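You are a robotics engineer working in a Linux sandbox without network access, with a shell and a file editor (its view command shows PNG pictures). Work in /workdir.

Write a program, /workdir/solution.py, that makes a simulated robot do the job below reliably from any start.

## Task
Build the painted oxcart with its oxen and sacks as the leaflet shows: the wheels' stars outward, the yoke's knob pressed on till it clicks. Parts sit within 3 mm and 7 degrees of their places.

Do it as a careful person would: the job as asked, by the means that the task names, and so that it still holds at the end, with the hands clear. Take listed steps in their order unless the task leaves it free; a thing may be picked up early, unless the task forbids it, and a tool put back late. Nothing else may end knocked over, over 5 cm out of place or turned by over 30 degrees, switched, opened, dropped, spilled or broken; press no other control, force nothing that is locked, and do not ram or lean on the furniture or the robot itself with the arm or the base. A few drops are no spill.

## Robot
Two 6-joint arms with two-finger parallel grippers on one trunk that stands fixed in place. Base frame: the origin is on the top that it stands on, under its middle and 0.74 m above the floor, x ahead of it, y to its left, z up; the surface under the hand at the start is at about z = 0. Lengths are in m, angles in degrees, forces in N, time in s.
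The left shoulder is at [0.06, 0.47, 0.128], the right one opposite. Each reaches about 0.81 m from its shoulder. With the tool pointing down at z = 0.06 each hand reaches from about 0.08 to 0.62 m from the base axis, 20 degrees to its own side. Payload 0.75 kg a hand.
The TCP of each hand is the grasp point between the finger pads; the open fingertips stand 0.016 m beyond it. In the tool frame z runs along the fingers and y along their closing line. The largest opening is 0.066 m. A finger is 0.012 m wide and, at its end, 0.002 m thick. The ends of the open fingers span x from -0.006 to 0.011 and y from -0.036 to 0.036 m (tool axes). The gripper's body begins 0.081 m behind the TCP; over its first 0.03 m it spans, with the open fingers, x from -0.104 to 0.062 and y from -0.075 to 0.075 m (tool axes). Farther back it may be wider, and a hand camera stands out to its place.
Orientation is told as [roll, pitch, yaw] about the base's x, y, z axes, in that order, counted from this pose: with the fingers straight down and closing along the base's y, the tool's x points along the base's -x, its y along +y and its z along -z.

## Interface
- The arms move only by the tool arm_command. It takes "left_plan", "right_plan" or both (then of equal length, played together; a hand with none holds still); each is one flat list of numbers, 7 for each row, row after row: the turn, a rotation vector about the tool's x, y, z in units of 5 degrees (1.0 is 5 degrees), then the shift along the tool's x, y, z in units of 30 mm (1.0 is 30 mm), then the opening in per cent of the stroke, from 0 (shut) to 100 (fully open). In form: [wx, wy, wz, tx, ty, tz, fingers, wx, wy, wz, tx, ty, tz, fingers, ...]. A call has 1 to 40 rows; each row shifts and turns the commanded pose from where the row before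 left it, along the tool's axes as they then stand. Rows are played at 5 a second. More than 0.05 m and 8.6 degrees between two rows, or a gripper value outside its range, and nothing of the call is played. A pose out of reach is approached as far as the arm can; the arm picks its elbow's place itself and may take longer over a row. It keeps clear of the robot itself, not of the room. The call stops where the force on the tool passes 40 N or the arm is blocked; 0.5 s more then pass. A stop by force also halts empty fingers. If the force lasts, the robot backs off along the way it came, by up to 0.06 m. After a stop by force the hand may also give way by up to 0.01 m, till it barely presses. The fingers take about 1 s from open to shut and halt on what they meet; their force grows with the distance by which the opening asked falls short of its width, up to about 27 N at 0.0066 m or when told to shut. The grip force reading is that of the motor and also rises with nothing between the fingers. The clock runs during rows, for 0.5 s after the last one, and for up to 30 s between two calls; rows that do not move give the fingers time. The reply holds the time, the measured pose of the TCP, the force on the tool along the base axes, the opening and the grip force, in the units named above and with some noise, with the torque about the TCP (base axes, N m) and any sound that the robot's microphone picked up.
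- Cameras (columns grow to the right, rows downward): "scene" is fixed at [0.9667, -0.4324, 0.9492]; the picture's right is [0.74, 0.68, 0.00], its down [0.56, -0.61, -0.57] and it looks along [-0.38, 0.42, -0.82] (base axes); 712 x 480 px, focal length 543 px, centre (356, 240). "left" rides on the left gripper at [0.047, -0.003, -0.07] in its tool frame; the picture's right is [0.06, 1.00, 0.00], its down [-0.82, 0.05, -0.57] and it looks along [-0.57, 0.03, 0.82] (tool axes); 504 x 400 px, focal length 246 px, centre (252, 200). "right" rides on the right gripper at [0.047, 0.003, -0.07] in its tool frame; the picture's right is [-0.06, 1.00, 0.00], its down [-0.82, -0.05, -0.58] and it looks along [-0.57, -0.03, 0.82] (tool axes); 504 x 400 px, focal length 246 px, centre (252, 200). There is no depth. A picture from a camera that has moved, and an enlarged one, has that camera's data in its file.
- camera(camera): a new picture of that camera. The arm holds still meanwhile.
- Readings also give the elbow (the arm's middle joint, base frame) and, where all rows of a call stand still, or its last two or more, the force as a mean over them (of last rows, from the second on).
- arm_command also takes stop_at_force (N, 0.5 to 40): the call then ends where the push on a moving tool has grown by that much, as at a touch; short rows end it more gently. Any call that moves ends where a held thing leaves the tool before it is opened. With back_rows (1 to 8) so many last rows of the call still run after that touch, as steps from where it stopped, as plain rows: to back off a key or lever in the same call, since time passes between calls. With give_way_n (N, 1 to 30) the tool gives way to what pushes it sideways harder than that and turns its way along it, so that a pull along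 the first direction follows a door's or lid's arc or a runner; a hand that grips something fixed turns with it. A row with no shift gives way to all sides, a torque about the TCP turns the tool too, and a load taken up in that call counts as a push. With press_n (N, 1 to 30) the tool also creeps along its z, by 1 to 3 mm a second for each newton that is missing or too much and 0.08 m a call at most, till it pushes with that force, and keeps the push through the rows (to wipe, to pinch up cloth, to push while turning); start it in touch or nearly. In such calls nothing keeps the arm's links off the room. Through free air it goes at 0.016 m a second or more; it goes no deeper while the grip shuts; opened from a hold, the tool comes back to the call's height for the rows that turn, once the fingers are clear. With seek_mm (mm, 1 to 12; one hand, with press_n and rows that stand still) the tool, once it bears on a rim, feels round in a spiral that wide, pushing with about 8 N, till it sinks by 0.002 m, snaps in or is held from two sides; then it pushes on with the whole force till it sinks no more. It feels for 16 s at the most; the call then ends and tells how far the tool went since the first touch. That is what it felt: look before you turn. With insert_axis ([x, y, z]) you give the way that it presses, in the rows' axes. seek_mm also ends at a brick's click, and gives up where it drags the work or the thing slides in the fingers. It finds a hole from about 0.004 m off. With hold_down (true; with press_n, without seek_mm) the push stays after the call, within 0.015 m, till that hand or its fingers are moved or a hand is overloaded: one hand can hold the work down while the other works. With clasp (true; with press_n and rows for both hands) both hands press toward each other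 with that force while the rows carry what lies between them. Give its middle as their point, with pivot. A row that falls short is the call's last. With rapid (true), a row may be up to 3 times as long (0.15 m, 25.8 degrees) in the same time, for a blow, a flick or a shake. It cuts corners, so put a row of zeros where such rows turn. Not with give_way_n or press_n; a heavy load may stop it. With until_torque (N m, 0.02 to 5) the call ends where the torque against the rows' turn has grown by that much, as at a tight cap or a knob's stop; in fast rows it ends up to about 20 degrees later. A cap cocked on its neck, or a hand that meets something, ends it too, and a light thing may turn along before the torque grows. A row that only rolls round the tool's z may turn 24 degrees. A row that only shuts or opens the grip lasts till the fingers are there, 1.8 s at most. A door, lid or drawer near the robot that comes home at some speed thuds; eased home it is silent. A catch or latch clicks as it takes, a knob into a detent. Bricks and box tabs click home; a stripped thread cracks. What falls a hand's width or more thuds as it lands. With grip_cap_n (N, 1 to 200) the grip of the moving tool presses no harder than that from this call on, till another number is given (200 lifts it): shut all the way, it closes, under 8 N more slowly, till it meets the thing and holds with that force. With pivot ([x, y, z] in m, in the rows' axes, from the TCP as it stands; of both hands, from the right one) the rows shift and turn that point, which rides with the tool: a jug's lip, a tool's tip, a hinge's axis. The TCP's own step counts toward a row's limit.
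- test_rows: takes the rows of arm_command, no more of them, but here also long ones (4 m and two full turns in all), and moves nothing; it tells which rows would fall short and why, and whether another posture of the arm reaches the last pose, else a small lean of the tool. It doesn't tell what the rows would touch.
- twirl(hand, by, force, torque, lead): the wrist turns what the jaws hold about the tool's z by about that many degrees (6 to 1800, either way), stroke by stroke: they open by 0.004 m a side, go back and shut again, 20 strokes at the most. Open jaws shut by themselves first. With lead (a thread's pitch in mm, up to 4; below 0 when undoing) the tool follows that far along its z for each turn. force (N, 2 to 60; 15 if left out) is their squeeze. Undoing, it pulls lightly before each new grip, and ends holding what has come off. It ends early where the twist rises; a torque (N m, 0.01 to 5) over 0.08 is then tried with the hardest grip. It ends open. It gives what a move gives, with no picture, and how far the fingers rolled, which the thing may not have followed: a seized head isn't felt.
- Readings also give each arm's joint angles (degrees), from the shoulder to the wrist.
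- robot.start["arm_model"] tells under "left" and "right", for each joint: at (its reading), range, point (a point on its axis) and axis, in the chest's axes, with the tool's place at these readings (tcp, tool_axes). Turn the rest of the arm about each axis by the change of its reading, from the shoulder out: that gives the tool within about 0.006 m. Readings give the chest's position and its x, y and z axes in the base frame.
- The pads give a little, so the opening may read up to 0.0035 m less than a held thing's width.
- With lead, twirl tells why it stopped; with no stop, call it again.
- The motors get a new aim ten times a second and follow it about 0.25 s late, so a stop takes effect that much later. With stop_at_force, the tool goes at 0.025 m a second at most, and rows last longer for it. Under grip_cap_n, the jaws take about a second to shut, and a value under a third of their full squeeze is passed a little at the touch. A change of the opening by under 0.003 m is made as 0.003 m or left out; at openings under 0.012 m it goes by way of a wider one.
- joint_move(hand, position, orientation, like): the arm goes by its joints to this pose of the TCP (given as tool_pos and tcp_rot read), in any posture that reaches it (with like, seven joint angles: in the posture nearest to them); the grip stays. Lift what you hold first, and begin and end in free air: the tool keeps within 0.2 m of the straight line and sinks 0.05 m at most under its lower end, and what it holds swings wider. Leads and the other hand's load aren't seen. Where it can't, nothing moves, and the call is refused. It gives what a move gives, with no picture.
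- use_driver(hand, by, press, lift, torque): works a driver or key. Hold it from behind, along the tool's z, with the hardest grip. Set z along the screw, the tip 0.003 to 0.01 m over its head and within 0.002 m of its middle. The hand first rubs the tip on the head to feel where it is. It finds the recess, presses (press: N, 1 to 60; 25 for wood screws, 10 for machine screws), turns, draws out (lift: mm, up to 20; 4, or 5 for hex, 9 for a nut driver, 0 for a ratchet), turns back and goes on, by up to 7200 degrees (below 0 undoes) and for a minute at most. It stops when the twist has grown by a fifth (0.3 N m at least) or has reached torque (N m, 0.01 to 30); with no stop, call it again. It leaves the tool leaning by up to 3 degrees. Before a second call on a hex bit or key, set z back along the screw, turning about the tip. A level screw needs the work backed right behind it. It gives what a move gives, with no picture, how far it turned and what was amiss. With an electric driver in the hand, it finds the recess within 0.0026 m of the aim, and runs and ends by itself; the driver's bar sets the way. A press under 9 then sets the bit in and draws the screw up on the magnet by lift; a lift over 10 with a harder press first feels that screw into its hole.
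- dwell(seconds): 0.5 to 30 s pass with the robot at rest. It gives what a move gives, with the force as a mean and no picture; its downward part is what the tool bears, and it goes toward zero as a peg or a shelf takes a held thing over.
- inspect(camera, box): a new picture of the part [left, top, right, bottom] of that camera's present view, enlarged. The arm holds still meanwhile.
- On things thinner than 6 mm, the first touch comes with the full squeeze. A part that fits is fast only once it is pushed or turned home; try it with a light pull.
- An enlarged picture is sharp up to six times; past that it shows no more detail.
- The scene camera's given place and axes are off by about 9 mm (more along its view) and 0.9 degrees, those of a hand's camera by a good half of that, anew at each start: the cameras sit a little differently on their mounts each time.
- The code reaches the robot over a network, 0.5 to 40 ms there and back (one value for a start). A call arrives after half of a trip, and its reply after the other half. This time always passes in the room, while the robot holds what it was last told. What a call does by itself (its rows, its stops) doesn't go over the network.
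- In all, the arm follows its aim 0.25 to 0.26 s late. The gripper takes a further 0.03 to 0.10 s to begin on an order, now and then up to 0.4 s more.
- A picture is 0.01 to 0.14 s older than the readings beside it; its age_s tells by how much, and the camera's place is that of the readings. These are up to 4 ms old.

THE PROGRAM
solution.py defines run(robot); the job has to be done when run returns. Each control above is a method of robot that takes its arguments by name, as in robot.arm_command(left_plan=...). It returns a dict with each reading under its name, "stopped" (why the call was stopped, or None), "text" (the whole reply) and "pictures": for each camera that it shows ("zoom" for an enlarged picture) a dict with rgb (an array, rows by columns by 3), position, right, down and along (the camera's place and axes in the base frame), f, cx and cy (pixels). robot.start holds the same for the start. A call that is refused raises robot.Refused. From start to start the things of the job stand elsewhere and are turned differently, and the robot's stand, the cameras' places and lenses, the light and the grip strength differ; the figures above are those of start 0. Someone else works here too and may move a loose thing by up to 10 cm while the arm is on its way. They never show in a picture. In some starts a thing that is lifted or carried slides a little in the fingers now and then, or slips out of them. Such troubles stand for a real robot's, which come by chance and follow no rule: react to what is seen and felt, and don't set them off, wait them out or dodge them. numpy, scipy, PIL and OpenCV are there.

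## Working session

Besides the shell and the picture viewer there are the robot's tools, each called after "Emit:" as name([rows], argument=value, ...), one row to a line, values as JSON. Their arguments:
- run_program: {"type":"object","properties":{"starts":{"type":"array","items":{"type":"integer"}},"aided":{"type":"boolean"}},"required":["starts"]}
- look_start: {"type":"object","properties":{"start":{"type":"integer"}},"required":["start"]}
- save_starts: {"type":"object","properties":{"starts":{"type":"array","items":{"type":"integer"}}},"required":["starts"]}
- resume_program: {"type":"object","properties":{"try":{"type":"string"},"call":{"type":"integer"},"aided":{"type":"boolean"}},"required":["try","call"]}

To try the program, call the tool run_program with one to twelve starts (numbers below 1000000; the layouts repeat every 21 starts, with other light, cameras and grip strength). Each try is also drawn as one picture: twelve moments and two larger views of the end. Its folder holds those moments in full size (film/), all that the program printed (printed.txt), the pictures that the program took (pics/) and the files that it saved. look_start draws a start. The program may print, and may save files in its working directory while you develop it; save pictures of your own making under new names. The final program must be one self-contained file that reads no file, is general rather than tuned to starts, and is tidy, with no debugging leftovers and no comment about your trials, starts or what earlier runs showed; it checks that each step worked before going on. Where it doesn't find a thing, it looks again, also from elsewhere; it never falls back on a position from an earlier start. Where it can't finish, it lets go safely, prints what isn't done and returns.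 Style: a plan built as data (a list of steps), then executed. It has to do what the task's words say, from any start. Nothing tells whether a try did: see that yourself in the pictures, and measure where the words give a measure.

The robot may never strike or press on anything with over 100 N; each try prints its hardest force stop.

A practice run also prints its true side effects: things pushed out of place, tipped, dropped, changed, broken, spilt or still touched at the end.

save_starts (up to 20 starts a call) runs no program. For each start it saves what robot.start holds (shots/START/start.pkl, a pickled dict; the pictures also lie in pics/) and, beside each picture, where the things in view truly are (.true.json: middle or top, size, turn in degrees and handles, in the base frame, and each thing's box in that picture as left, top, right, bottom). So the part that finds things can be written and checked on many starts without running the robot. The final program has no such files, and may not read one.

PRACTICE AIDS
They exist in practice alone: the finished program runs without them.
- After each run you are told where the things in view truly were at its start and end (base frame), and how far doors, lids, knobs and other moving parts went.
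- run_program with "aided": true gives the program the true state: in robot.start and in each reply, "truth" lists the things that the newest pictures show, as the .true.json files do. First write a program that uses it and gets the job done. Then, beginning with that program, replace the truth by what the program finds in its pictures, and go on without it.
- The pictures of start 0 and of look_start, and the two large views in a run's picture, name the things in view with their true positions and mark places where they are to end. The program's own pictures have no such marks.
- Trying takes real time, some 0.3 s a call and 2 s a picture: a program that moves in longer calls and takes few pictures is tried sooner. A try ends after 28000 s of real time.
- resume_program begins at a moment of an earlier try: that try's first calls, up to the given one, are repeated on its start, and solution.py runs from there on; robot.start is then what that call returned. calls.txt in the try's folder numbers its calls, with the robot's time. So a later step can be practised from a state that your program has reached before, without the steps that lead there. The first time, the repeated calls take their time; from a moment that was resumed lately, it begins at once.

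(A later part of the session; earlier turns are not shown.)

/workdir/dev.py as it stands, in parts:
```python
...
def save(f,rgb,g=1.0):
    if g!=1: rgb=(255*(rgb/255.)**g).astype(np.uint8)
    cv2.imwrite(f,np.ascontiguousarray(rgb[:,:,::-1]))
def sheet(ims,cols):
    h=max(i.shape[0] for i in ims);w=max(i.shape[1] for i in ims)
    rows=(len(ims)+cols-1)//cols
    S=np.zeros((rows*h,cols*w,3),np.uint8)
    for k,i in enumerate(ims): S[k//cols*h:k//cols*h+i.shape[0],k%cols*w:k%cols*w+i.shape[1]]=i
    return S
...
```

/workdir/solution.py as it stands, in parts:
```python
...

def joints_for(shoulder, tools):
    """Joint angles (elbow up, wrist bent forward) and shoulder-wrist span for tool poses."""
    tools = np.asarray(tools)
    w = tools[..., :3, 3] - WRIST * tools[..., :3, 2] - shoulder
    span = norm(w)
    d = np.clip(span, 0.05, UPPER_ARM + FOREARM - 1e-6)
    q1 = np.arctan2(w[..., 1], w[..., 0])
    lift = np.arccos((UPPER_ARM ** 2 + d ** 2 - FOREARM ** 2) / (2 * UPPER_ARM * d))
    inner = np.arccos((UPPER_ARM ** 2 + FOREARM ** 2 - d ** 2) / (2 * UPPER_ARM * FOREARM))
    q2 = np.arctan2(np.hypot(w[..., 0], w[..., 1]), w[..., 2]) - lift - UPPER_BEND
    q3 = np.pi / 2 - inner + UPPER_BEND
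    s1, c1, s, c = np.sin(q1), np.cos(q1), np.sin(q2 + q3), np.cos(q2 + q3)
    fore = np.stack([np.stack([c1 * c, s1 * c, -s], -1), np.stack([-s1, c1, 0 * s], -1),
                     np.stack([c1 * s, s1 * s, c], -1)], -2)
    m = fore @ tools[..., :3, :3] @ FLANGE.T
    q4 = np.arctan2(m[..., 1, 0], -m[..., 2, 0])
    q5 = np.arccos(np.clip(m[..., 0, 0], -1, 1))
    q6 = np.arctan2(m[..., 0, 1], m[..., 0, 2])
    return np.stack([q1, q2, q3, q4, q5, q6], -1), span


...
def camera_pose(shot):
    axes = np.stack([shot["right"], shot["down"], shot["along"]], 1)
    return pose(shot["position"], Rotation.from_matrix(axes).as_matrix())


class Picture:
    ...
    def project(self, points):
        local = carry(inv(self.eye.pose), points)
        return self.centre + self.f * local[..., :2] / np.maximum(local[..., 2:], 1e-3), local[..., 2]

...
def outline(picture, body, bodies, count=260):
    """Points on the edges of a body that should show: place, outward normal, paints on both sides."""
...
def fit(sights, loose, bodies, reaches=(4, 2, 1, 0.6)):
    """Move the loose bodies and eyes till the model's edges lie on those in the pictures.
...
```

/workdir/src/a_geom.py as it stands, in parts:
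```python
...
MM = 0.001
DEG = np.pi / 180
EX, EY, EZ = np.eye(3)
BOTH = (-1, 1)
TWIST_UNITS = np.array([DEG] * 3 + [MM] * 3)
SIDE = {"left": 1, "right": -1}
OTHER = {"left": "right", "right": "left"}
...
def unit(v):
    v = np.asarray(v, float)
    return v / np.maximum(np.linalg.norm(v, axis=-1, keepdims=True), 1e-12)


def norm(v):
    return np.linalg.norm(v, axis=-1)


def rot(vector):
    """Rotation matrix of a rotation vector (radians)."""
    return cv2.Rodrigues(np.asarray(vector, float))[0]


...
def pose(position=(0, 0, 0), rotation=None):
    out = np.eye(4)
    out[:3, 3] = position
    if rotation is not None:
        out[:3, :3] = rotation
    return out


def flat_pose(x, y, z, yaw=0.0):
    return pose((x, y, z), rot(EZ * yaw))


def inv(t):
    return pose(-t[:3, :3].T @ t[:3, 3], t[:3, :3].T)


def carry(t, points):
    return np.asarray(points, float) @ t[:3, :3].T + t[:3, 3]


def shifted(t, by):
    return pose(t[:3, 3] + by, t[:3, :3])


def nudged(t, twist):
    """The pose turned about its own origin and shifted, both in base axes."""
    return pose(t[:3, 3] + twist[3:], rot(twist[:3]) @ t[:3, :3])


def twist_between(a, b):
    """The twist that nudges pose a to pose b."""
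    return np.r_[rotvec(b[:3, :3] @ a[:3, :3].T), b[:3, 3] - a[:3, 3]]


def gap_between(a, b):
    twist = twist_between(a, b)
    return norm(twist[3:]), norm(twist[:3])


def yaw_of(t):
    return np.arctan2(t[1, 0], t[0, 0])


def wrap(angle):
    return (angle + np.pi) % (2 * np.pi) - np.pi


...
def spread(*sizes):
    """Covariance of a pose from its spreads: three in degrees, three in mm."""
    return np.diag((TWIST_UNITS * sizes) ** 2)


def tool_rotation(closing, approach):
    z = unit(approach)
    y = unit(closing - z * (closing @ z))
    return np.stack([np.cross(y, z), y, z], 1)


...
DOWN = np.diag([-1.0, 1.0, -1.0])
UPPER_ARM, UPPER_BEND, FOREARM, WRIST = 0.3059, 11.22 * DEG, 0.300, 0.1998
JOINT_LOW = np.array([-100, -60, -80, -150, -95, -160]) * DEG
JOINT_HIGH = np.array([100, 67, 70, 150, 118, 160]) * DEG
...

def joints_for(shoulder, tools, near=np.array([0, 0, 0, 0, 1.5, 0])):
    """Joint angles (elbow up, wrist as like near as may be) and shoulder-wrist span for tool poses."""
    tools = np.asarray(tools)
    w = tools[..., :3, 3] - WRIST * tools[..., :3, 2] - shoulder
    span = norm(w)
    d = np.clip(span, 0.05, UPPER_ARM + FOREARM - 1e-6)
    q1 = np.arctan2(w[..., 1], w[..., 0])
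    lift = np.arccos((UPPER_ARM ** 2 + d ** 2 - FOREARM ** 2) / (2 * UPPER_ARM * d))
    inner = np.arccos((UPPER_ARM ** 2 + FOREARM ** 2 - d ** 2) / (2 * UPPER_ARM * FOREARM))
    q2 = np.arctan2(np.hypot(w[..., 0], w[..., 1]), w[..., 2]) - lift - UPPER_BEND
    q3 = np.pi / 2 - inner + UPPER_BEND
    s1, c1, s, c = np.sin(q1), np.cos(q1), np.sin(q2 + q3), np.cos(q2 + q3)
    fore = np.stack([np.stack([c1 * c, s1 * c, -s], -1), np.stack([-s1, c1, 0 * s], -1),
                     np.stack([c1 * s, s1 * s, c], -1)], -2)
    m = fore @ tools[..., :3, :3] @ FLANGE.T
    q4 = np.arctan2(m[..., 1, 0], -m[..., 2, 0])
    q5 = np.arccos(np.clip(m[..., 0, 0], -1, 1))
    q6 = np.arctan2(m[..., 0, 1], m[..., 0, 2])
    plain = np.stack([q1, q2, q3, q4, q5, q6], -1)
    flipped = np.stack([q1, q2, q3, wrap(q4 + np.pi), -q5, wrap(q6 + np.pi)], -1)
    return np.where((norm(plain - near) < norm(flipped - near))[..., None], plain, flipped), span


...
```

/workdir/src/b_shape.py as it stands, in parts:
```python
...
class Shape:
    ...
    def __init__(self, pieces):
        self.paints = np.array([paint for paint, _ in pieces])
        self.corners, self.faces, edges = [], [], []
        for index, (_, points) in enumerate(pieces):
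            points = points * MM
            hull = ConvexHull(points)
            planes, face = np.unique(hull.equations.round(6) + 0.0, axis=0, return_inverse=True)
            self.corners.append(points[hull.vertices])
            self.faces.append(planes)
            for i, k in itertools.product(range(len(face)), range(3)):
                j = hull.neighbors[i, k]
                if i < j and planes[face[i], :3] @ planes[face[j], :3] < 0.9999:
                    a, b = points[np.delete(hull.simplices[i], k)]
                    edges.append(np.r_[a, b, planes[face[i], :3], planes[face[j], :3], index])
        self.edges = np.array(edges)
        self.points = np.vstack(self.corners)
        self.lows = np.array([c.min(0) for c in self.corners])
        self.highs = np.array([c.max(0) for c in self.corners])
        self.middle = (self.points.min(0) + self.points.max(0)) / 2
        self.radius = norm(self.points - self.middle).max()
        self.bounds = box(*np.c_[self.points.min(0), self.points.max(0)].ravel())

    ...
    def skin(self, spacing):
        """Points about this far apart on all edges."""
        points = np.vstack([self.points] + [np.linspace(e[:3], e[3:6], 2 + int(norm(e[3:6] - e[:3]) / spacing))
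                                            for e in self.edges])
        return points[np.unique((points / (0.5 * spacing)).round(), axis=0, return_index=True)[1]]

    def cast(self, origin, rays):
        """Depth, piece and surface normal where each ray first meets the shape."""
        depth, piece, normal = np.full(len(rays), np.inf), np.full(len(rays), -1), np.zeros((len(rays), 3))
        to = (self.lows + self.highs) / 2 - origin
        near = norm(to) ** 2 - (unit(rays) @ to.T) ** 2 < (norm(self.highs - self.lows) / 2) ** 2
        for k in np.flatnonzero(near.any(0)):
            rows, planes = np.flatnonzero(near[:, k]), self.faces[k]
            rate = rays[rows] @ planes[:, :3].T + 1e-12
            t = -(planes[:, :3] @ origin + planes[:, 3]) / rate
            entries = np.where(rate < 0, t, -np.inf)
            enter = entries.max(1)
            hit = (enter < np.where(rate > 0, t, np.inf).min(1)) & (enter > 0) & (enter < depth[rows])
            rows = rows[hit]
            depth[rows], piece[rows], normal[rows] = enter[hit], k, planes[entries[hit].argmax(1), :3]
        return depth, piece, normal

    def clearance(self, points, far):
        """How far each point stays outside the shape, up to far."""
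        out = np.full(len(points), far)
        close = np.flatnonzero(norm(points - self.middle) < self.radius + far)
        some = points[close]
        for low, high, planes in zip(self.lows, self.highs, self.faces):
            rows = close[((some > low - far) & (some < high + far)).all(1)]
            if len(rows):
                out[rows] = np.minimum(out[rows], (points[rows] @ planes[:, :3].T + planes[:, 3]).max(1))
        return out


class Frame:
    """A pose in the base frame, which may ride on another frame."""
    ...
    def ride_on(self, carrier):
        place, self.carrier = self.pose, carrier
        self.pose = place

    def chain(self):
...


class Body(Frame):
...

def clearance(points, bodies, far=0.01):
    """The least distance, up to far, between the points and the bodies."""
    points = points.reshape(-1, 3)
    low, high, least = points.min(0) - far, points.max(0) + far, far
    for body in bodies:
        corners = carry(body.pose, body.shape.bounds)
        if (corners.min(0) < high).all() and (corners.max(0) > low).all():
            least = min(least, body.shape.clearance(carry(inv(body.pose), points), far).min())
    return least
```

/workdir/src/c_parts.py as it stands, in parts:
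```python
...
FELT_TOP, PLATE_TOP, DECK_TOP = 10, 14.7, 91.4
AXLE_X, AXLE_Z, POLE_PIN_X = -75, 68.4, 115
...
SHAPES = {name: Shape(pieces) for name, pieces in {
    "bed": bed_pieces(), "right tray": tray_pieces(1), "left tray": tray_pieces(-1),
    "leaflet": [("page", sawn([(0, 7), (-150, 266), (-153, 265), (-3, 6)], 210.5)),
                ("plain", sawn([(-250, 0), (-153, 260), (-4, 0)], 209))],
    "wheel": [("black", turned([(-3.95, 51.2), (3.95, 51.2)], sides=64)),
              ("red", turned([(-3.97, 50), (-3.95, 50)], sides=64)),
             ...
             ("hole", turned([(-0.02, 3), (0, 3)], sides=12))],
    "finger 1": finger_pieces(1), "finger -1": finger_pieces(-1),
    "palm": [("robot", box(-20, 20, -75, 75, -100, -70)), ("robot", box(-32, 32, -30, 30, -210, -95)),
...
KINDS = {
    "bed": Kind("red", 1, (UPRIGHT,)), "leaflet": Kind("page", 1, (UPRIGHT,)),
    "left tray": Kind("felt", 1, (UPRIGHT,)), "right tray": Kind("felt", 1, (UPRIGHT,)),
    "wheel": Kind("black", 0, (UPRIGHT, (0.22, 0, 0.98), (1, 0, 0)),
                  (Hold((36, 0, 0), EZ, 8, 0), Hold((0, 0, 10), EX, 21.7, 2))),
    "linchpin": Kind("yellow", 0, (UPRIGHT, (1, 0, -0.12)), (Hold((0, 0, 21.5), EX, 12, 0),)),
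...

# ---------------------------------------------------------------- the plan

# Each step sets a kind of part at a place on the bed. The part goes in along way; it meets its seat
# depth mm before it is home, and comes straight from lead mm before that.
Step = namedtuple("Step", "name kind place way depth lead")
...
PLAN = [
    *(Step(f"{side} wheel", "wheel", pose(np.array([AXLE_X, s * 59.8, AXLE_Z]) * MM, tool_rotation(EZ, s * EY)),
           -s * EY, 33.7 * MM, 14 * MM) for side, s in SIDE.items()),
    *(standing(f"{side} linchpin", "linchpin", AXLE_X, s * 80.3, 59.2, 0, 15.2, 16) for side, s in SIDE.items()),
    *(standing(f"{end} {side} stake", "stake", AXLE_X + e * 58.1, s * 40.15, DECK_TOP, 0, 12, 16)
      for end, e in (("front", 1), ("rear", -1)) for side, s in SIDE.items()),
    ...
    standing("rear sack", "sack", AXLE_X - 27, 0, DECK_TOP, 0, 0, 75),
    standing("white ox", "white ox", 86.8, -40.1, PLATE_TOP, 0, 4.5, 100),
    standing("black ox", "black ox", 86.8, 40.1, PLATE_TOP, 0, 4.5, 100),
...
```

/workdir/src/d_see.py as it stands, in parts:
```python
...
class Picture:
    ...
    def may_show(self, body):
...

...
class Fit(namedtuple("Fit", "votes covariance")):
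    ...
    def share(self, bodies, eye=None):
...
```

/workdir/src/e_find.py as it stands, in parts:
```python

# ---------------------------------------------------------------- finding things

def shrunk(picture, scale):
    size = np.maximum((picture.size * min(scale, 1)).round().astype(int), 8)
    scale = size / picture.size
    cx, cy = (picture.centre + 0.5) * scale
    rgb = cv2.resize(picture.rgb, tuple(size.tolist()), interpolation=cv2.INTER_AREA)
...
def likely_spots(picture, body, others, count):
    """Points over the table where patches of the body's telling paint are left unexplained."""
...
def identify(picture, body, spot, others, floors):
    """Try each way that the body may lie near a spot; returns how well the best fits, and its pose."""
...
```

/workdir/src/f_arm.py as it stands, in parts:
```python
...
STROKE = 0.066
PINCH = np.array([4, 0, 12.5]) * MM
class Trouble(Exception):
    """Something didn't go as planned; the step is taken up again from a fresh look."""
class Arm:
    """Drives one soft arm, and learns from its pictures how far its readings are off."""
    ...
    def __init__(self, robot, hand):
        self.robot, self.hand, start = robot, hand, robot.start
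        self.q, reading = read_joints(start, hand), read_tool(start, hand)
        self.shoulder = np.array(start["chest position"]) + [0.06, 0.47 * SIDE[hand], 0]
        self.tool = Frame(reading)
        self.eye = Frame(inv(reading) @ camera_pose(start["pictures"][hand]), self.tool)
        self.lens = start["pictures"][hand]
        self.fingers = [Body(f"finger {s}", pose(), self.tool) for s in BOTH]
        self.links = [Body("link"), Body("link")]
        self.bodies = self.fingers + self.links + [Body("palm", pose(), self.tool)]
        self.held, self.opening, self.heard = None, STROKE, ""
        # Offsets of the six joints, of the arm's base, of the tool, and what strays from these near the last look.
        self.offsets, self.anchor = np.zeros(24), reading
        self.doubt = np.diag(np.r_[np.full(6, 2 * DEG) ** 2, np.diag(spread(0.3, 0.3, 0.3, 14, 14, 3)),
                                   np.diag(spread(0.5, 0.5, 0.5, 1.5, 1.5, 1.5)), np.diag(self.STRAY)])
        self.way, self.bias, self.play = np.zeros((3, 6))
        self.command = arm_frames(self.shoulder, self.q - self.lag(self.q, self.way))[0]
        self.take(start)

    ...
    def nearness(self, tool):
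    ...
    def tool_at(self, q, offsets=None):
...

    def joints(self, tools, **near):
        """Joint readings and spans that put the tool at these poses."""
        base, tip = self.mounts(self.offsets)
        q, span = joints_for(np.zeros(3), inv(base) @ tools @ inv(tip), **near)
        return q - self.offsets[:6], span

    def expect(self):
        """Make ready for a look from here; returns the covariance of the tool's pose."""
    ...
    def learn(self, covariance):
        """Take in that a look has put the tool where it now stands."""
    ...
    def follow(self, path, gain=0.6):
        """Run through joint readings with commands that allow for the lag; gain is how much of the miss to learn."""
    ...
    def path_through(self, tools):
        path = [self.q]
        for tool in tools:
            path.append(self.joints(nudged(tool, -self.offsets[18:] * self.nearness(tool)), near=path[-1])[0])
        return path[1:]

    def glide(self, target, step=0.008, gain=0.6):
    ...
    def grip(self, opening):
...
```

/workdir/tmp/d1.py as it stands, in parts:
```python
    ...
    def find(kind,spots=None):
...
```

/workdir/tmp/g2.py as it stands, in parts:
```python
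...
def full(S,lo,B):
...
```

```bash
cd /workdir && python3 - <<'EOF'
import re
def sub(f,a,b):
    s=open(f).read(); assert s.count(a)==1,(f,a,s.count(a)); open(f,'w').write(s.replace(a,b))
f='src/a_geom.py'
sub(f,'''def joints_for(shoulder, tools, near=np.array([0, 0, 0, 0, 1.5, 0])):
    """Joint angles (elbow up, wrist as like near as may be) and shoulder-wrist span for tool poses."""''','''def joints_for(shoulder, tools):
    """Joint angles (elbow up, wrist bent down) and shoulder-wrist span for tool poses."""''')
sub(f,'''    plain = np.stack([q1, q2, q3, q4, q5, q6], -1)
    flipped = np.stack([q1, q2, q3, wrap(q4 + np.pi), -q5, wrap(q6 + np.pi)], -1)
    return np.where((norm(plain - near) < norm(flipped - near))[..., None], plain, flipped), span
''','''    return np.stack([q1, q2, q3, q4, q5, q6], -1), span
''')
sub(f,'[-100, -60, -80, -150, -95, -160]','[-100, -60, -80, -150, 15, -160]')
f='src/b_shape.py'
sub(f,'''        self.corners, self.faces, edges = [], [], []''','''        self.corners, self.faces, self.triangles, edges = [], [], [], []''')
sub(f,'''            self.faces.append(planes)
''','''            self.faces.append(planes)
            self.triangles.extend(points[hull.simplices])
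''')
s=open(f).read()
a=s.index('        """Points about this far apart on all edges."""');b=s.index('    def cast(self, origin, rays)')
s=s[:a]+'''        """Points about this far apart all over the surface."""
        points = [self.points]
        for a, b, c in self.triangles:
            count = 1 + int(norm([b - a, c - a, c - b]).max() / spacing)
            u, v = np.tril_indices(count + 1)
            points.append(a + (np.outer(u - v, b - a) + np.outer(v, c - a)) / count)
        points = np.vstack(points)
        return points[np.unique((points / spacing).round(), axis=0, return_index=True)[1]]

'''+s[b:]
a=s.index('def clearance(points, bodies')
s=s[:a]+'''def clearance(points, bodies, far):
    """How far each point stays clear of the table and the bodies, up to far."""
    flat = points.reshape(-1, 3)
    least, columns = np.minimum(flat[:, 2], far), flat.T.copy()
    for body in bodies:
        corners = carry(body.pose, body.shape.bounds)
        rows = np.flatnonzero(((columns > corners.min(0)[:, None] - far) & (columns < corners.max(0)[:, None] + far)).all(0))
        if len(rows):
            least[rows] = np.minimum(least[rows], body.shape.clearance(carry(inv(body.pose), flat[rows]), far))
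    return least.reshape(points.shape[:-1])
'''
open(f,'w').write(s)
sub(f,'''        out = np.full(len(points), far)
        close = np.flatnonzero(norm(points - self.middle) < self.radius + far)
        some = points[close]
        for low, high, planes in zip(self.lows, self.highs, self.faces):
            rows = close[((some > low - far) & (some < high + far)).all(1)]
            if len(rows):
                out[rows] = np.minimum(out[rows], (points[rows] @ planes[:, :3].T + planes[:, 3]).max(1))
''','''        out, columns = np.full(len(points), far), points.T.copy()
        for low, high, planes in zip(self.lows, self.highs, self.faces):
            rows = np.flatnonzero(((columns > low[:, None] - far) & (columns < high[:, None] + far)).all(0))
            if len(rows):
                out[rows] = np.minimum(out[rows], (planes[:, :3] @ columns[:, rows] + planes[:, 3:]).max(0))
''')
f='src/c_parts.py'
sub(f,'''

# ---------------------------------------------------------------- the plan
''','''

def nearest_twin(kind, place, like):
    """Of the poses that look the same as place, the one that is turned most like the other."""
    m, fold = place[:3, :3].T @ like[:3, :3], KINDS[kind].fold
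    turn = np.arctan2(m[1, 0] - m[0, 1], m[0, 0] + m[1, 1])
    return place @ flat_pose(0, 0, 0, turn - wrap(turn * fold) / fold if fold else turn)


def mismatch(kind, a, b):
    """Distance and angle between two poses of a kind of thing."""
    middle = pose(SHAPES[kind].middle)
    return gap_between(nearest_twin(kind, a, b) @ middle, b @ middle)


def racked_parts(inward):
    """The parts that a tray holds in its racks, with their places on it."""
    return [("side", flat_pose(0, 0, 0.01)), ("gate", flat_pose(-0.04, 0.1 * inward, 0.01, np.pi / 2)),
            ("wheel", pose((0, -0.0695 * inward, 0.061), tool_rotation(EZ, -inward * EY))),
            ("stake", flat_pose(0.105, -0.01 * inward, 0.024)), ("stake", flat_pose(0.105, 0.05 * inward, 0.024))]


# ---------------------------------------------------------------- the plan
''')
s=open(f).read().replace('PLATE_TOP, 0, 4.5, 100)','PLATE_TOP, 0, 4.5, 25)');open(f,'w').write(s)
sub('src/e_find.py','''finding things

''','''finding things

TABLE = np.array([[0.24, -0.62], [0.78, 0.66]])


''')
f='src/f_arm.py'
sub(f,'def joints(self, tools, **near):','def joints(self, tools):')
sub(f,'inv(base) @ tools @ inv(tip), **near)','inv(base) @ tools @ inv(tip))')
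sub(f,'''        path = [self.q]
        for tool in tools:
            path.append(self.joints(nudged(tool, -self.offsets[18:] * self.nearness(tool)), near=path[-1])[0])
        return path[1:]
''','''        return self.joints(np.array([nudged(tool, -self.offsets[18:] * self.nearness(tool)) for tool in tools]))[0]
''')
sub(f,'''        self.lens = start["pictures"][hand]
''','')
EOF
cat > src/g_plan.py <<'EOF'


# ---------------------------------------------------------------- planning grips and ways

PICK_GAP, RELEASE_GAP, STAND_OFF, LIFT = 7 * MM, 4 * MM, 45 * MM, 35 * MM
LONGEST_SPAN = 0.596

# A stance is where a tool stands, how wide its jaws are open and the way that it can come and leave by.
Stance = namedtuple("Stance", "cost tool opening way_out")


@lru_cache(maxsize=None)
def gripper_cloud():
    """Points on the gripper, closer together near the tips; how each moves with the jaws; the margin it needs."""
    rows = []
    for kind, side in (("finger 1", 1), ("finger -1", -1), ("palm", 0), ("lens", 0)):
        points = SHAPES[kind].skin(2 * MM if side else 6 * MM)
        away = points - PINCH - 25 * MM * EZ
        cells = (8 * np.c_[unit(away), np.log(norm(away))]).round()
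        points = points[np.unique(cells, axis=0, return_index=True)[1]]
        rows.append(np.c_[points, np.full(len(points), side / 2)])
    rows = np.random.default_rng(0).permutation(np.vstack(rows))
    return rows[:, :3], np.outer(rows[:, 3], EY), 0.04 * norm(rows[:, :3] - PINCH)


def carry_all(poses, points):
    return points @ np.swapaxes(poses[..., :3, :3], -1, -2) + poses[..., None, :3, 3]


def shift_all(poses, by):
    poses = poses.copy()
    poses[..., :3, 3] += by
    return poses


def room_for(tools, openings, bodies, every=1, far=0.016):
    """How far the gripper stays clear of everything at each of these poses."""
    points, slides, margins = (v[::every] for v in gripper_cloud())
    points = carry_all(tools, points + np.multiply.outer(openings, slides))
    return (clearance(points, bodies, far) - margins).min(-1)


def strain(arm, tools):
    """How awkward each tool pose is for the arm; endless where it is out of reach."""
    q, span = arm.joints(tools)
    cost = ((np.maximum(span - 0.53, 0) / 0.035) ** 3 + (np.maximum(35 * DEG - q[..., 4], 0) / 0.2) ** 2
            + 0.25 * q[..., 3] ** 2 + 0.08 * q[..., 5] ** 2 + 0.8 * (1 + tools[..., 2, 2]))
    return np.where((span < LONGEST_SPAN) & ((q > JOINT_LOW) & (q < JOINT_HIGH)).all(-1), cost, np.inf)


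@lru_cache(maxsize=None)
def grips_for(kind):
    """All ways to pinch a kind of part: tool poses in the part's frame, widths and costs."""
    grips = []
    for hold, flip, angle in itertools.product(KINDS[kind].holds, BOTH, np.arange(0, 360, 10)):
        turn = tool_rotation(flip * hold.closing, rot(hold.closing * angle * DEG) @ np.roll(hold.closing, 1))
        grips.append((pose(np.array(hold.point) * MM - turn @ PINCH, turn), hold.width * MM, hold.cost))
    tools, widths, costs = map(np.array, zip(*grips))
    points, slides, _ = gripper_cloud()
    points = carry_all(tools, points + np.multiply.outer(widths, slides))
    fits = SHAPES[kind].clearance(points.reshape(-1, 3), MM).reshape(len(tools), -1).min(1) > -2.5 * MM
    return tools[fits], widths[fits], costs[fits]


def twins(kind, place):
    count = KINDS[kind].fold or 36
    return place @ np.array([flat_pose(0, 0, 0, 2 * np.pi * k / count) for k in range(count)])


def reach_costs(arm, places, grips, lead):
    """For each grip and each place of the part: the tool pose and its strain, there and at the end of the lead."""
    tools = places[None] @ grips[:, None]
    return tools, 0.7 * strain(arm, tools) + 0.3 * strain(arm, shift_all(tools, lead))


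def stances(arm, places, grips, openings, lead, bodies, extra=0.0):
    """The best stance for each grip on a part at any of these places, as {number of the grip: stance}."""
    tools, costs = reach_costs(arm, places, grips, lead)
    costs = costs + extra
    numbers = np.nonzero(np.isfinite(costs))[0]
    tools, costs = tools[np.isfinite(costs)], costs[np.isfinite(costs)]
    for every in (40, 8, 1):
        room = room_for(tools, openings[numbers], bodies, every)
        numbers, tools, costs, room = (v[room > 0.5 * MM] for v in (numbers, tools, costs, room))
    costs = costs + (np.maximum(5 * MM - room, 0) / (3 * MM)) ** 2
    order = np.lexsort((costs, numbers))
    order = order[np.arange(len(order)) - np.searchsorted(numbers[order], numbers[order]) < 2]
    numbers, tools, costs, room = (v[order] for v in (numbers, tools, costs, room))
    found = {}
    for upward in (0.5, 0, 1):
        ways = unit(upward * EZ - (1 - upward) * tools[:, :3, 2])
        passing = np.array([shift_all(tools, ways * STAND_OFF * part) for part in (0.2, 0.45, 0.7, 1)])
        left = room_for(passing, openings[numbers], bodies, 3).min(0)
        totals = costs + 0.1 * strain(arm, passing[-1]) + (np.maximum(np.minimum(room, 5 * MM) - left, 0) / (2 * MM)) ** 2
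        for number, total, tool, way, spare in zip(numbers, totals, tools, ways, left):
            if spare > 0.5 * MM and total < (found[number].cost - 0.1 if number in found else np.inf):
                found[number] = Stance(total, tool, openings[number], way)
    return found


def joint_line(a, b):
    count = 1 + int(norm((b - a) / [3.2, 3.2, 4.5, 7, 6, 7]) / DEG)
    return np.linspace(a, b, count + 1)[1:]


def route(arm, goal, bodies):
    """Joint angles that lead to the goal's, with the arm raised as far as the things on the way ask."""
    load = carry(arm.held.local, arm.held.shape.skin(8 * MM)) if arm.held else PINCH[None]
    best = np.inf, None
    for lifts in sorted(itertools.product((0, 7, 15, 25, 38), repeat=2), key=sum):
        if sum(lifts) / 30 >= best[0]:
            break
        high = [q - np.eye(6)[1] * min(lift * DEG, max(q[1] - JOINT_LOW[1], 0)) for q, lift in zip((arm.q, goal), lifts)]
        corners = [arm.q, *high, goal]
        path = np.vstack([joint_line(a, b) for a, b in zip(corners, corners[1:]) if (a != b).any()] or [goal])
        tools = np.array([arm.tool_at(q) for q in np.vstack([path, (path[1:] + path[:-1]) / 2])])
        room = np.minimum(room_for(tools, arm.width, bodies, 4, 0.035), clearance(carry_all(tools, load), bodies, 0.03).min(1))
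        cost = sum(lifts) / 30 + np.sum((np.maximum(0.025 - room, 0) / 0.015) ** 4)
        if cost < best[0] and room.min() > 0:
            best = cost, path
    if best[1] is None:
        raise Trouble(f"the {arm.hand} arm has no clear way")
    return best[1]


def viewpoints(arm, point, distance, bodies):
    """Tool poses from which the hand's camera has a clear view of the point, the easiest first."""
    sight, tools = unit([-0.45, 0, 0.9]), []
    for heading, tilt in itertools.product(range(0, 360, 20), (-25, -10, 5, 20, 35, 50)):
        for roll in (0, 180):
            turn = rot(EZ * heading * DEG) @ rot(-EY * tilt * DEG) @ DOWN @ rot(EZ * roll * DEG)
            tools.append(pose(point - turn @ (sight * distance + arm.eye.local[:3, 3]), turn))
    tools = np.array(tools)
    costs = strain(arm, tools) + 3 * (1 + tools[:, 2, :3] @ sight)
    tools = tools[np.argsort(costs)[:np.isfinite(costs).sum()]]
    lines = point - np.multiply.outer(np.linspace(0.03, distance, 20), tools[:, :3, :3] @ sight)
    return tools[(room_for(tools, STROKE, bodies, 4, 0.045) > 0.03) & (clearance(lines, bodies, MM).min(0) > 0)]
EOF
cat > src/h_shop.py <<'EOF'


# ---------------------------------------------------------------- what stands where

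ON_TABLE = spread(0.01, 0.01, 10, 30, 30, 0.01)
FREE = spread(4, 4, 6, 5, 5, 2)
LOOSE_KINDS = ("white ox", "black ox", "yoke", "sack", "sack", "linchpin", "linchpin", "knob")


class Workshop:
    """The arms, the cameras and a model of the things on the table, kept true by looking."""

    def __init__(self, robot):
        self.robot, shots = robot, robot.start["pictures"]
        self.arms = {hand: Arm(robot, hand) for hand in SIDE}
        self.scene = Frame(camera_pose(shots["scene"]))
        self.views = {hand: Picture(shots[hand], arm.eye) for hand, arm in self.arms.items()}
        self.views["scene"] = Picture(shots["scene"], self.scene)
        self.bed, self.floors, self.things, self.lost = Body("bed"), [], [], []

    def around(self, *without):
        return [body for body in self.things if body not in without]

    def in_sight(self, *without):
        return self.around(*without) + [body for arm in self.arms.values() for body in arm.bodies]

    def loose_parts(self):
        return [body for body in self.things if KINDS[body.kind].holds and body.carrier is None]

    def shoot(self, camera, centre=None, radius=None):
        """A new picture: the whole view, or enlarged round a point."""
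        view = self.views[camera]
        if centre is None:
            return Picture(self.robot.camera(camera=camera)["pictures"][camera], view.eye)
        pixel, depth = view.project(centre)
        half = view.size / 2 * np.clip(2 * radius * view.f / max(depth, 0.02) / view.size[1], 1 / 6, 0.9)
        pixel = np.clip(pixel, half + 0.01, view.size - half - 0.01)
        reply = self.robot.inspect(camera=camera, box=np.r_[pixel - half, pixel + half].tolist())
        return Picture(reply["pictures"]["zoom"], view.eye)

    # -- getting about

    def travel(self, arm, tool):
        arm.follow(route(arm, arm.path_through([tool])[0], self.around(arm.held)), gain=0.3)

    def park(self, arm):
        rest = np.array([55 * SIDE[arm.hand], -25, 5, 0, 105, 0]) * DEG
        if norm(arm.q - rest) > 10 * DEG:
            arm.follow(route(arm, rest, self.around(arm.held)), gain=0)

    # -- finding

    def spot(self, body, camera, whole, spots=None):
        """Look closely where the body may be; returns how sure the best find is, and its pose."""
        others, best = self.in_sight(body), (0.0, None)
        for place in spots or likely_spots(whole, body, others, 5):
            close = self.shoot(camera, place, 1.6 * body.shape.radius)
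            best = max(best, identify(close, body, place, others, self.floors), key=lambda find: find[0])
            if best[0] > 0.55:
                break
        note("spot", body.kind, camera, round(best[0], 2))  # dev
        return best

    def find_fixture(self, body, whole, near):
        quality, place = self.spot(body, "scene", whole, [near, *likely_spots(whole, body, self.in_sight(body), 3)])
        if quality < 0.1:
            raise Trouble(f"the {body.kind} isn't to be seen")
        body.pose = flat_pose(*place[:2, 3], 0, yaw_of(place))
        self.things = self.around(body) + [body]
        return body

    def survey(self):
        """Find the bed, the trays and all parts, and set the scene camera right by them."""
        self.things, self.floors, whole = [], [], self.shoot("scene")
        camera = {self.scene: spread(0.7, 0.7, 0.7, 10, 10, 10)}
        centre = self.find_fixture(self.bed, whole, np.r_[TABLE.mean(0), 0.05]).pose[:3, 3]
        fit([(whole, self.bed)], {self.bed: ON_TABLE, **camera}, self.in_sight(), (15, 10, 6, 4))
        trays = {side: self.find_fixture(Body(hand + " tray"), whole, centre + [0, 0.3 * side, 0.01])
                 for hand, side in SIDE.items()}
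        self.floors = list(self.things)
        floors = dict.fromkeys(self.floors, ON_TABLE)
        fit([(whole, body) for body in self.floors], {**floors, **camera}, self.in_sight(), (15, 10, 6, 4))
        racked = [Body(kind, place, tray) for side, tray in trays.items() for kind, place in racked_parts(-side)]
        self.things += racked
        sights = self.sights([self.shoot("scene", body.middle, 0.8 * body.shape.radius) for body in self.floors], self.things)
        fit(sights, {**floors, **camera}, self.in_sight(), (12, 8, 5, 3, 2, 1))
        for part in racked:
            part.ride_on(None)
        self.find_fixture(Body("leaflet"), whole, centre + [-0.33, 0, 0.135])
        self.lost = [Body(kind) for kind in LOOSE_KINDS]
        self.seek_lost("scene", 0.25)

    def seek_lost(self, camera, enough):
        whole = self.shoot(camera) if self.lost else None
        for part in list(self.lost):
            quality, place = self.spot(part, camera, whole)
            if quality > enough:
                part.pose = place
                self.lost.remove(part)
                self.things.append(part)

    # -- measuring

    @staticmethod
    def sights(pictures, bodies):
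        return [(picture, body) for picture in pictures for body in bodies if picture.may_show(body)]

    def mount_camera(self, arm):
        """Measure how the hand's camera sits by the fingers' outlines."""
        sights = []
        for opening in (0.014, 0.036, STROKE):
            arm.grip(opening)
            picture = self.shoot(arm.hand)
            sights += [(picture, Body(finger.kind, finger.local, arm.tool)) for finger in arm.fingers]
        result = fit(sights, {arm.eye: spread(0.5, 0.5, 0.5, 6, 6, 6)}, [], (8, 6, 4, 3, 2, 1, 0.6))
        note("mount", arm.hand, result.share([b for _, b in sights]), arm.eye.local[:3, 3] / MM)  # dev

    def look(self, arm, focus, radius, parts=None, reach=5):
        """Measure the tool, the bed and the given parts (part: covariance) from the hand's and the scene camera."""
        parts, doubt = parts or {}, arm.expect()
        floor = min(self.floors, key=lambda body: norm(body.middle - focus))
        pictures = [self.shoot("scene", floor.middle, 0.8 * floor.shape.radius), self.shoot("scene", focus, radius),
                    self.shoot(arm.hand), self.shoot(arm.hand, focus, radius)]
        marks = [body for body in self.things if body.chain()[-1] in self.floors or body in parts]
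        if np.trace(doubt[:3, :3]) > (2.5 * DEG) ** 2:
            self.get_bearings(arm, pictures[2], doubt)
        reach = max(reach, 2 * np.sqrt(np.trace(doubt[3:, 3:]) + 0.02 * np.trace(doubt[:3, :3])) / MM)
        sights = self.sights(pictures, marks) + self.sights(pictures[:2], arm.fingers)
        loose = {arm.tool: doubt, floor: spread(0.01, 0.01, 1, 2, 2, 0.01), **parts}
        result = fit(sights, loose, self.in_sight(), [r for r in (14, 9, 6, 4, 2.5, 1.5, 0.8) if r <= 1.25 * reach])
        show(self, arm, pictures, marks, parts, result)  # dev
        if result.share(marks, arm.eye) > 0.25:
            arm.learn(result.covariance[arm.tool])
        arm.tool.pose = arm.tool_at(arm.q)
        return result

    def get_bearings(self, arm, picture, doubt):
        """Bring a tool that may be degrees off roughly in line with its camera's picture."""
        believed, axes, tries = arm.tool.pose, arm.eye.pose[:3, :2], []
        marks = [body for body in self.things if body.kind != "leaflet"]
        for turn in itertools.product((0, -4, 4), repeat=2):
            arm.tool.pose = nudged(believed, np.r_[axes @ turn * DEG, 0, 0, 0])
            result = fit(self.sights([picture], marks), {arm.tool: doubt}, self.in_sight(), (20, 14, 9, 6, 3))
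            tries.append((result.share(marks), arm.tool.pose))
            if tries[-1][0] > 0.55:
                break
        note("bearings", np.array([t[0] for t in tries]))  # dev
        arm.tool.pose = max(tries, key=lambda t: t[0])[1]

    def view(self, arm, point, distance=0.2, choice=0):
        """Carry the hand's camera to where it sees the point; choice 0 is the easiest place and 1 the hardest."""
        tools = viewpoints(arm, point, distance, self.things)
        if len(tools):
            self.park(self.arms[OTHER[arm.hand]])
            self.travel(arm, tools[int(choice * (len(tools) - 1))])
        return len(tools) > 0

    def calibrate(self, arm):
        """Learn the arm's errors from looks at its tray and at the bed."""
        tray = next(body for body in self.floors if body.kind.startswith(arm.hand))
        deck = carry(self.bed.pose, np.array([AXLE_X, 0, DECK_TOP]) * MM)
        racks = carry(tray.pose, [0.05, -0.03 * SIDE[arm.hand], 0.06])
        stops = ((racks, 0.24, 0), (deck, 0.2, 0), (racks, 0.2, 0.3), (deck, 0.16, 0.3), (deck, 0.16, 0.6))
        for number, (point, distance, choice) in enumerate(stops):
            seen = self.view(arm, point, distance, choice)
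            if number == 0:
                self.mount_camera(arm)
            if seen:
                self.look(arm, point, 0.1)
EOF
cat > src/x_dev.py <<'EOF'

import pickle,sys,os
np.set_printoptions(precision=2,suppress=True,linewidth=200)
DEV=dict(n=0,calls=0,t=0.0,log=[],truth={},t0=time.time(),out=sys.stdout,tr=None)
def note(*a):
    print(f"[{DEV['calls']} {DEV['t']:.0f}]",*[round(float(v),2) if isinstance(v,(float,np.floating)) else v for v in a],file=DEV['out'],flush=True)
class Spy:
    def __init__(s,r):
        s.r=r;s.start=r.start;s.Refused=r.Refused;DEV['out']=open('out.txt','w');DEV['tr']=open('trace.txt','w')
    def __getattr__(s,k):
        def f(**a):
            r=getattr(s.r,k)(**a);DEV['calls']+=1;DEV['t']=r.get('t',DEV['t'])
            if r.get('truth'):DEV['truth']=r['truth']
            return r
        return f
    def __getstate__(s):return {}
    def __setstate__(s,d):pass
def trace(arm,r):
    h=arm.hand
    if DEV['tr']:print(DEV['calls'],h,arm.tool.pose[:3,3]/MM,arm.q/DEG,'w',r[h+'_width'],r[h+'_grip_force'],'F',r[h+'_wrist_force'],'b',arm.bias/DEG,r['stopped'] or '',r.get('sound',''),file=DEV['tr'],flush=True)
    if r['stopped'] or r.get('sound') or any(w in r['text'] for w in('click','thud','sound')):note('HEARD',r['stopped'],[l for l in r['text'].splitlines() if any(w in l for w in('click','thud','sound'))])
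def overlay(picture,show,bodies,k=1,g=0.8,count=500):
    im=(255*(picture.rgb/255.)**g).astype(np.uint8)
    if k!=1:im=cv2.resize(im,None,fx=k,fy=k,interpolation=cv2.INTER_CUBIC)
    for b in show:
        s=outline(picture,b,bodies,count) if picture.may_show(b) else None
        if s is None: continue
        u=((picture.project(s[0])[0]+.5)*k-.5).round().astype(int);im[u[:,1],u[:,0]]=(0,255,255)
    return im
def freeze(o,memo):
    """plain-data copy of the model"""
    if isinstance(o,Shape) or isinstance(o,Spy):return None
    if isinstance(o,tuple) and hasattr(o,'_fields'):return {'__nt':type(o).__name__,'v':[freeze(v,memo) for v in o]}
    if isinstance(o,(list,tuple,set)):return type(o)(freeze(v,memo) for v in o) if not isinstance(o,set) else {'__set':[freeze(v,memo) for v in o]}
    if isinstance(o,dict):return {'__d':[(freeze(k,memo),freeze(v,memo)) for k,v in o.items()]}
    if isinstance(o,np.ndarray) and o.dtype==np.uint8 and o.ndim==3:return {'__im':cv2.imencode('.jpg',o,[cv2.IMWRITE_JPEG_QUALITY,96,cv2.IMWRITE_JPEG_SAMPLING_FACTOR,cv2.IMWRITE_JPEG_SAMPLING_FACTOR_444])[1]} if id(o) not in memo.get('skip',()) else None
    if type(o).__name__ in globals() and hasattr(o,'__dict__'):
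        if id(o) not in memo:
            d=memo[id(o)]={'__c':type(o).__name__};d['v']={k:freeze(v,memo) for k,v in o.__dict__.items()}
        return memo[id(o)]
    return o
def thaw(o,memo):
    if isinstance(o,(list,tuple)):return type(o)(thaw(v,memo) for v in o)
    if not isinstance(o,dict):return o
    if '__nt' in o:return globals()[o['__nt']](*thaw(o['v'],memo))
    if '__set' in o:return set(thaw(o['__set'],memo))
    if '__d' in o:return {thaw(k,memo):thaw(v,memo) for k,v in o['__d']}
    if '__im' in o:return cv2.imdecode(o['__im'],1)
    if id(o) not in memo:
        x=memo[id(o)]=object.__new__(globals()[o['__c']]);x.__dict__.update({k:thaw(v,memo) for k,v in o['v'].items()})
        if isinstance(x,Body):x.shape=SHAPES[x.kind]
    return memo[id(o)]
def dump(name,shop,*more):
    if DEV['tr']:pickle.dump(freeze((shop,*more),{'skip':{id(v.rgb) for v in shop.views.values()}}),open(name+'.pkl','wb'))
def load(f):return thaw(pickle.load(open(f,'rb')),{})
def show(shop,arm,pictures,marks,parts,result):
    DEV['n']+=1
    note(f"look{DEV['n']}",arm.hand,'dtool',twist_between(arm.tool_at(arm.q),arm.tool.pose)/TWIST_UNITS,'share',result.share(marks,arm.eye),result.share(marks,shop.scene),*[f"{p.kind} {result.share([p],arm.eye):.2f}/{result.share([p],shop.scene):.2f}" for p in parts])
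    dump(f"look{DEV['n']:03d}",shop,arm,pictures,marks,parts,DEV['truth'])
EOF
cat > build.py <<'EOF'
import sys,glob,re
def build(main=None,final=False):
    s=''.join(open(f).read() for f in sorted(glob.glob('/workdir/src/[a-w]_*.py')))
    if final: return ''.join(l for l in s.splitlines(True) if not l.rstrip().endswith('# dev'))
    return s+open('/workdir/src/x_dev.py').read()+(open(main).read() if main else '')
if __name__=='__main__':
    a=sys.argv[1:]
    s=build(final=True) if a==['final'] else build(*a)
    compile(s,'solution.py','exec');open('/workdir/solution.py','w').write(s);print(len(s.splitlines()),'lines')
EOF
cat > L.py <<'EOF'
import os;os.environ['OMP_NUM_THREADS']=os.environ['OPENBLAS_NUM_THREADS']='1'
import sys;sys.path.insert(0,'/workdir')
from dev import save,sheet,glob,json,loadpic
from build import build
open('/workdir/tmp/_all.py','w').write(build());exec(compile(build(),'/workdir/tmp/_all.py','exec'))
def R(n,s):return glob.glob(f'/workdir/runs/{int(n):03d}_*start{s}')[0]
def lookpic(run,k,which=(0,1,2,3),h=400):
    shop,arm,P,marks,parts,tr=load(f'{run}/look{int(k):03d}.pkl')
    o=[overlay(P[i],shop.things+arm.fingers,shop.in_sight()) for i in which if i<len(P)]
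    return [i[40:440,104:608] if i.shape[0]==480 else i for i in o]
EOF
cat > v.py <<'EOF'
from L import *
# v.py run start which looks...
a=sys.argv;w=[int(c) for c in a[3]];ims=[i for k in a[4:] for i in lookpic(R(a[1],a[2]),k,w)]
save('/workdir/tmp/m1.png',sheet(ims,3 if len(ims)%3==0 or len(ims)>4 else 2))
EOF
cat > tmp/e5.py <<'EOF'
def run(robot):
    robot=Spy(robot);shop=Workshop(robot)
    for arm in shop.arms.values():
        arm.glide(shifted(arm.tool.pose,[0,0,max(0.0,.31-arm.tool.pose[2,3])]),.03,0);shop.park(arm);note(arm.tool.pose[:3,3])
    shop.survey();note('surveyed',time.time()-DEV['t0'],[b.kind for b in shop.lost])
    for arm in shop.arms.values():
        shop.calibrate(arm);note(arm.offsets[:6]/DEG,arm.offsets[6:12]/TWIST_UNITS,arm.offsets[12:18]/TWIST_UNITS);shop.park(arm)
    dump('state',shop,shop.shoot('scene',shop.bed.middle,.36),DEV['truth']);note('end',time.time()-DEV['t0'])
EOF
rm src/x_util.py src/x_draw.py; python3 build.py tmp/e5.py
cat > tmp/t1.py <<'EOF'
from L import *
class Rb: start=pickle.load(open('shots/0/start.pkl','rb'))
shop=Workshop(Rb());arm=shop.arms['left']
t=time.time();print(len(gripper_cloud()[0]),time.time()-t)
for k in KINDS:
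    if KINDS[k].holds:print(k,len(grips_for(k)[0]),end=';')
print(time.time()-t)
rest=np.array([55,-25,5,0,105,0])*DEG;print(arm.tool_at(rest),arm.q/DEG)
B=[Body('bed',flat_pose(.479,.026,0)),Body('left tray',flat_pose(.423,.394,0)),Body('leaflet',flat_pose(.28,.026,0))]
t=time.time();p=route(arm,rest,B);print(len(p),time.time()-t,np.array([arm.tool_at(q)[2,3] for q in p]))
t=time.time();print(len(viewpoints(arm,np.array([.4,.026,.09]),.2,B)),time.time()-t)
for s in PLAN[::2]:
    g,w,c=grips_for(s.kind);t=time.time();T=B[0].pose@s.place
    f=stances(arm,twins(s.kind,T),g,w+2*RELEASE_GAP,-s.way*(s.depth+s.lead),B+[Body(s.kind,T)]);print(s.name,len(f),min([x.cost for x in f.values()],default=None),time.time()-t)
EOF
PYTHONPATH=. python3 tmp/t1.py
```

```text
1348 linesTraceback (most recent call last):
  File "/workdir/tmp/t1.py", line 1, in <module>
    from L import *
  File "/workdir/L.py", line 3, in <module>
    from dev import save,sheet,glob,json,loadpic
  File "/workdir/dev.py", line 1, in <module>
    import json,glob,cv2,numpy as np,os,pickle
ModuleNotFoundError: No module named 'cv2'
```

```bash
cd /workdir && echo $PYTHONPATH; which python3; cat > py <<'EOF'
#!/bin/bash
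PYTHONPATH=/workdir:$PYTHONPATH OMP_NUM_THREADS=1 exec python3 "$@"
EOF
chmod +x py; ./py tmp/t1.py
```

```text
/bin/python3
565 0.03335213661193848
wheel 88;linchpin 72;stake 216;side 216;gate 216;sack 116;white ox 257;black ox 257;yoke 285;knob 72;0.19400262832641602
[[-0.57 -0.82  0.05  0.19]
 [-0.82  0.57  0.07  0.66]
 [-0.09  0.   -1.    0.33]
 [ 0.    0.    0.    1.  ]] [-50.68  11.3  -23.25  -0.07 102.55 -50.67]
37 0.012459278106689453 [0.28 0.28 0.28 0.28 0.29 0.29 0.29 0.3  0.3  0.3  0.3  0.3  0.31 0.31 0.31 0.31 0.31 0.32 0.32 0.32 0.32 0.32 0.32 0.32 0.32 0.32 0.33 0.33 0.33 0.33 0.33 0.33 0.33 0.33 0.33 0.33 0.33]
61 0.00746917724609375
left wheel 38 0.2853175623827669 0.11212658882141113
left linchpin 34 0.15454899389901774 0.11575055122375488
front left stake 84 0.48760222959291966 0.0255129337310791
rear left stake 88 0.2563816332910112 0.029163122177124023
left side 47 0.4017938100185641 0.009057283401489258
front gate 64 0.8455390581994958 0.01047658920288086
front sack 66 0.38938704989603384 0.1915435791015625
white ox 0 None 0.002417325973510742
yoke 19 2.9039453257591132 0.008240461349487305
```

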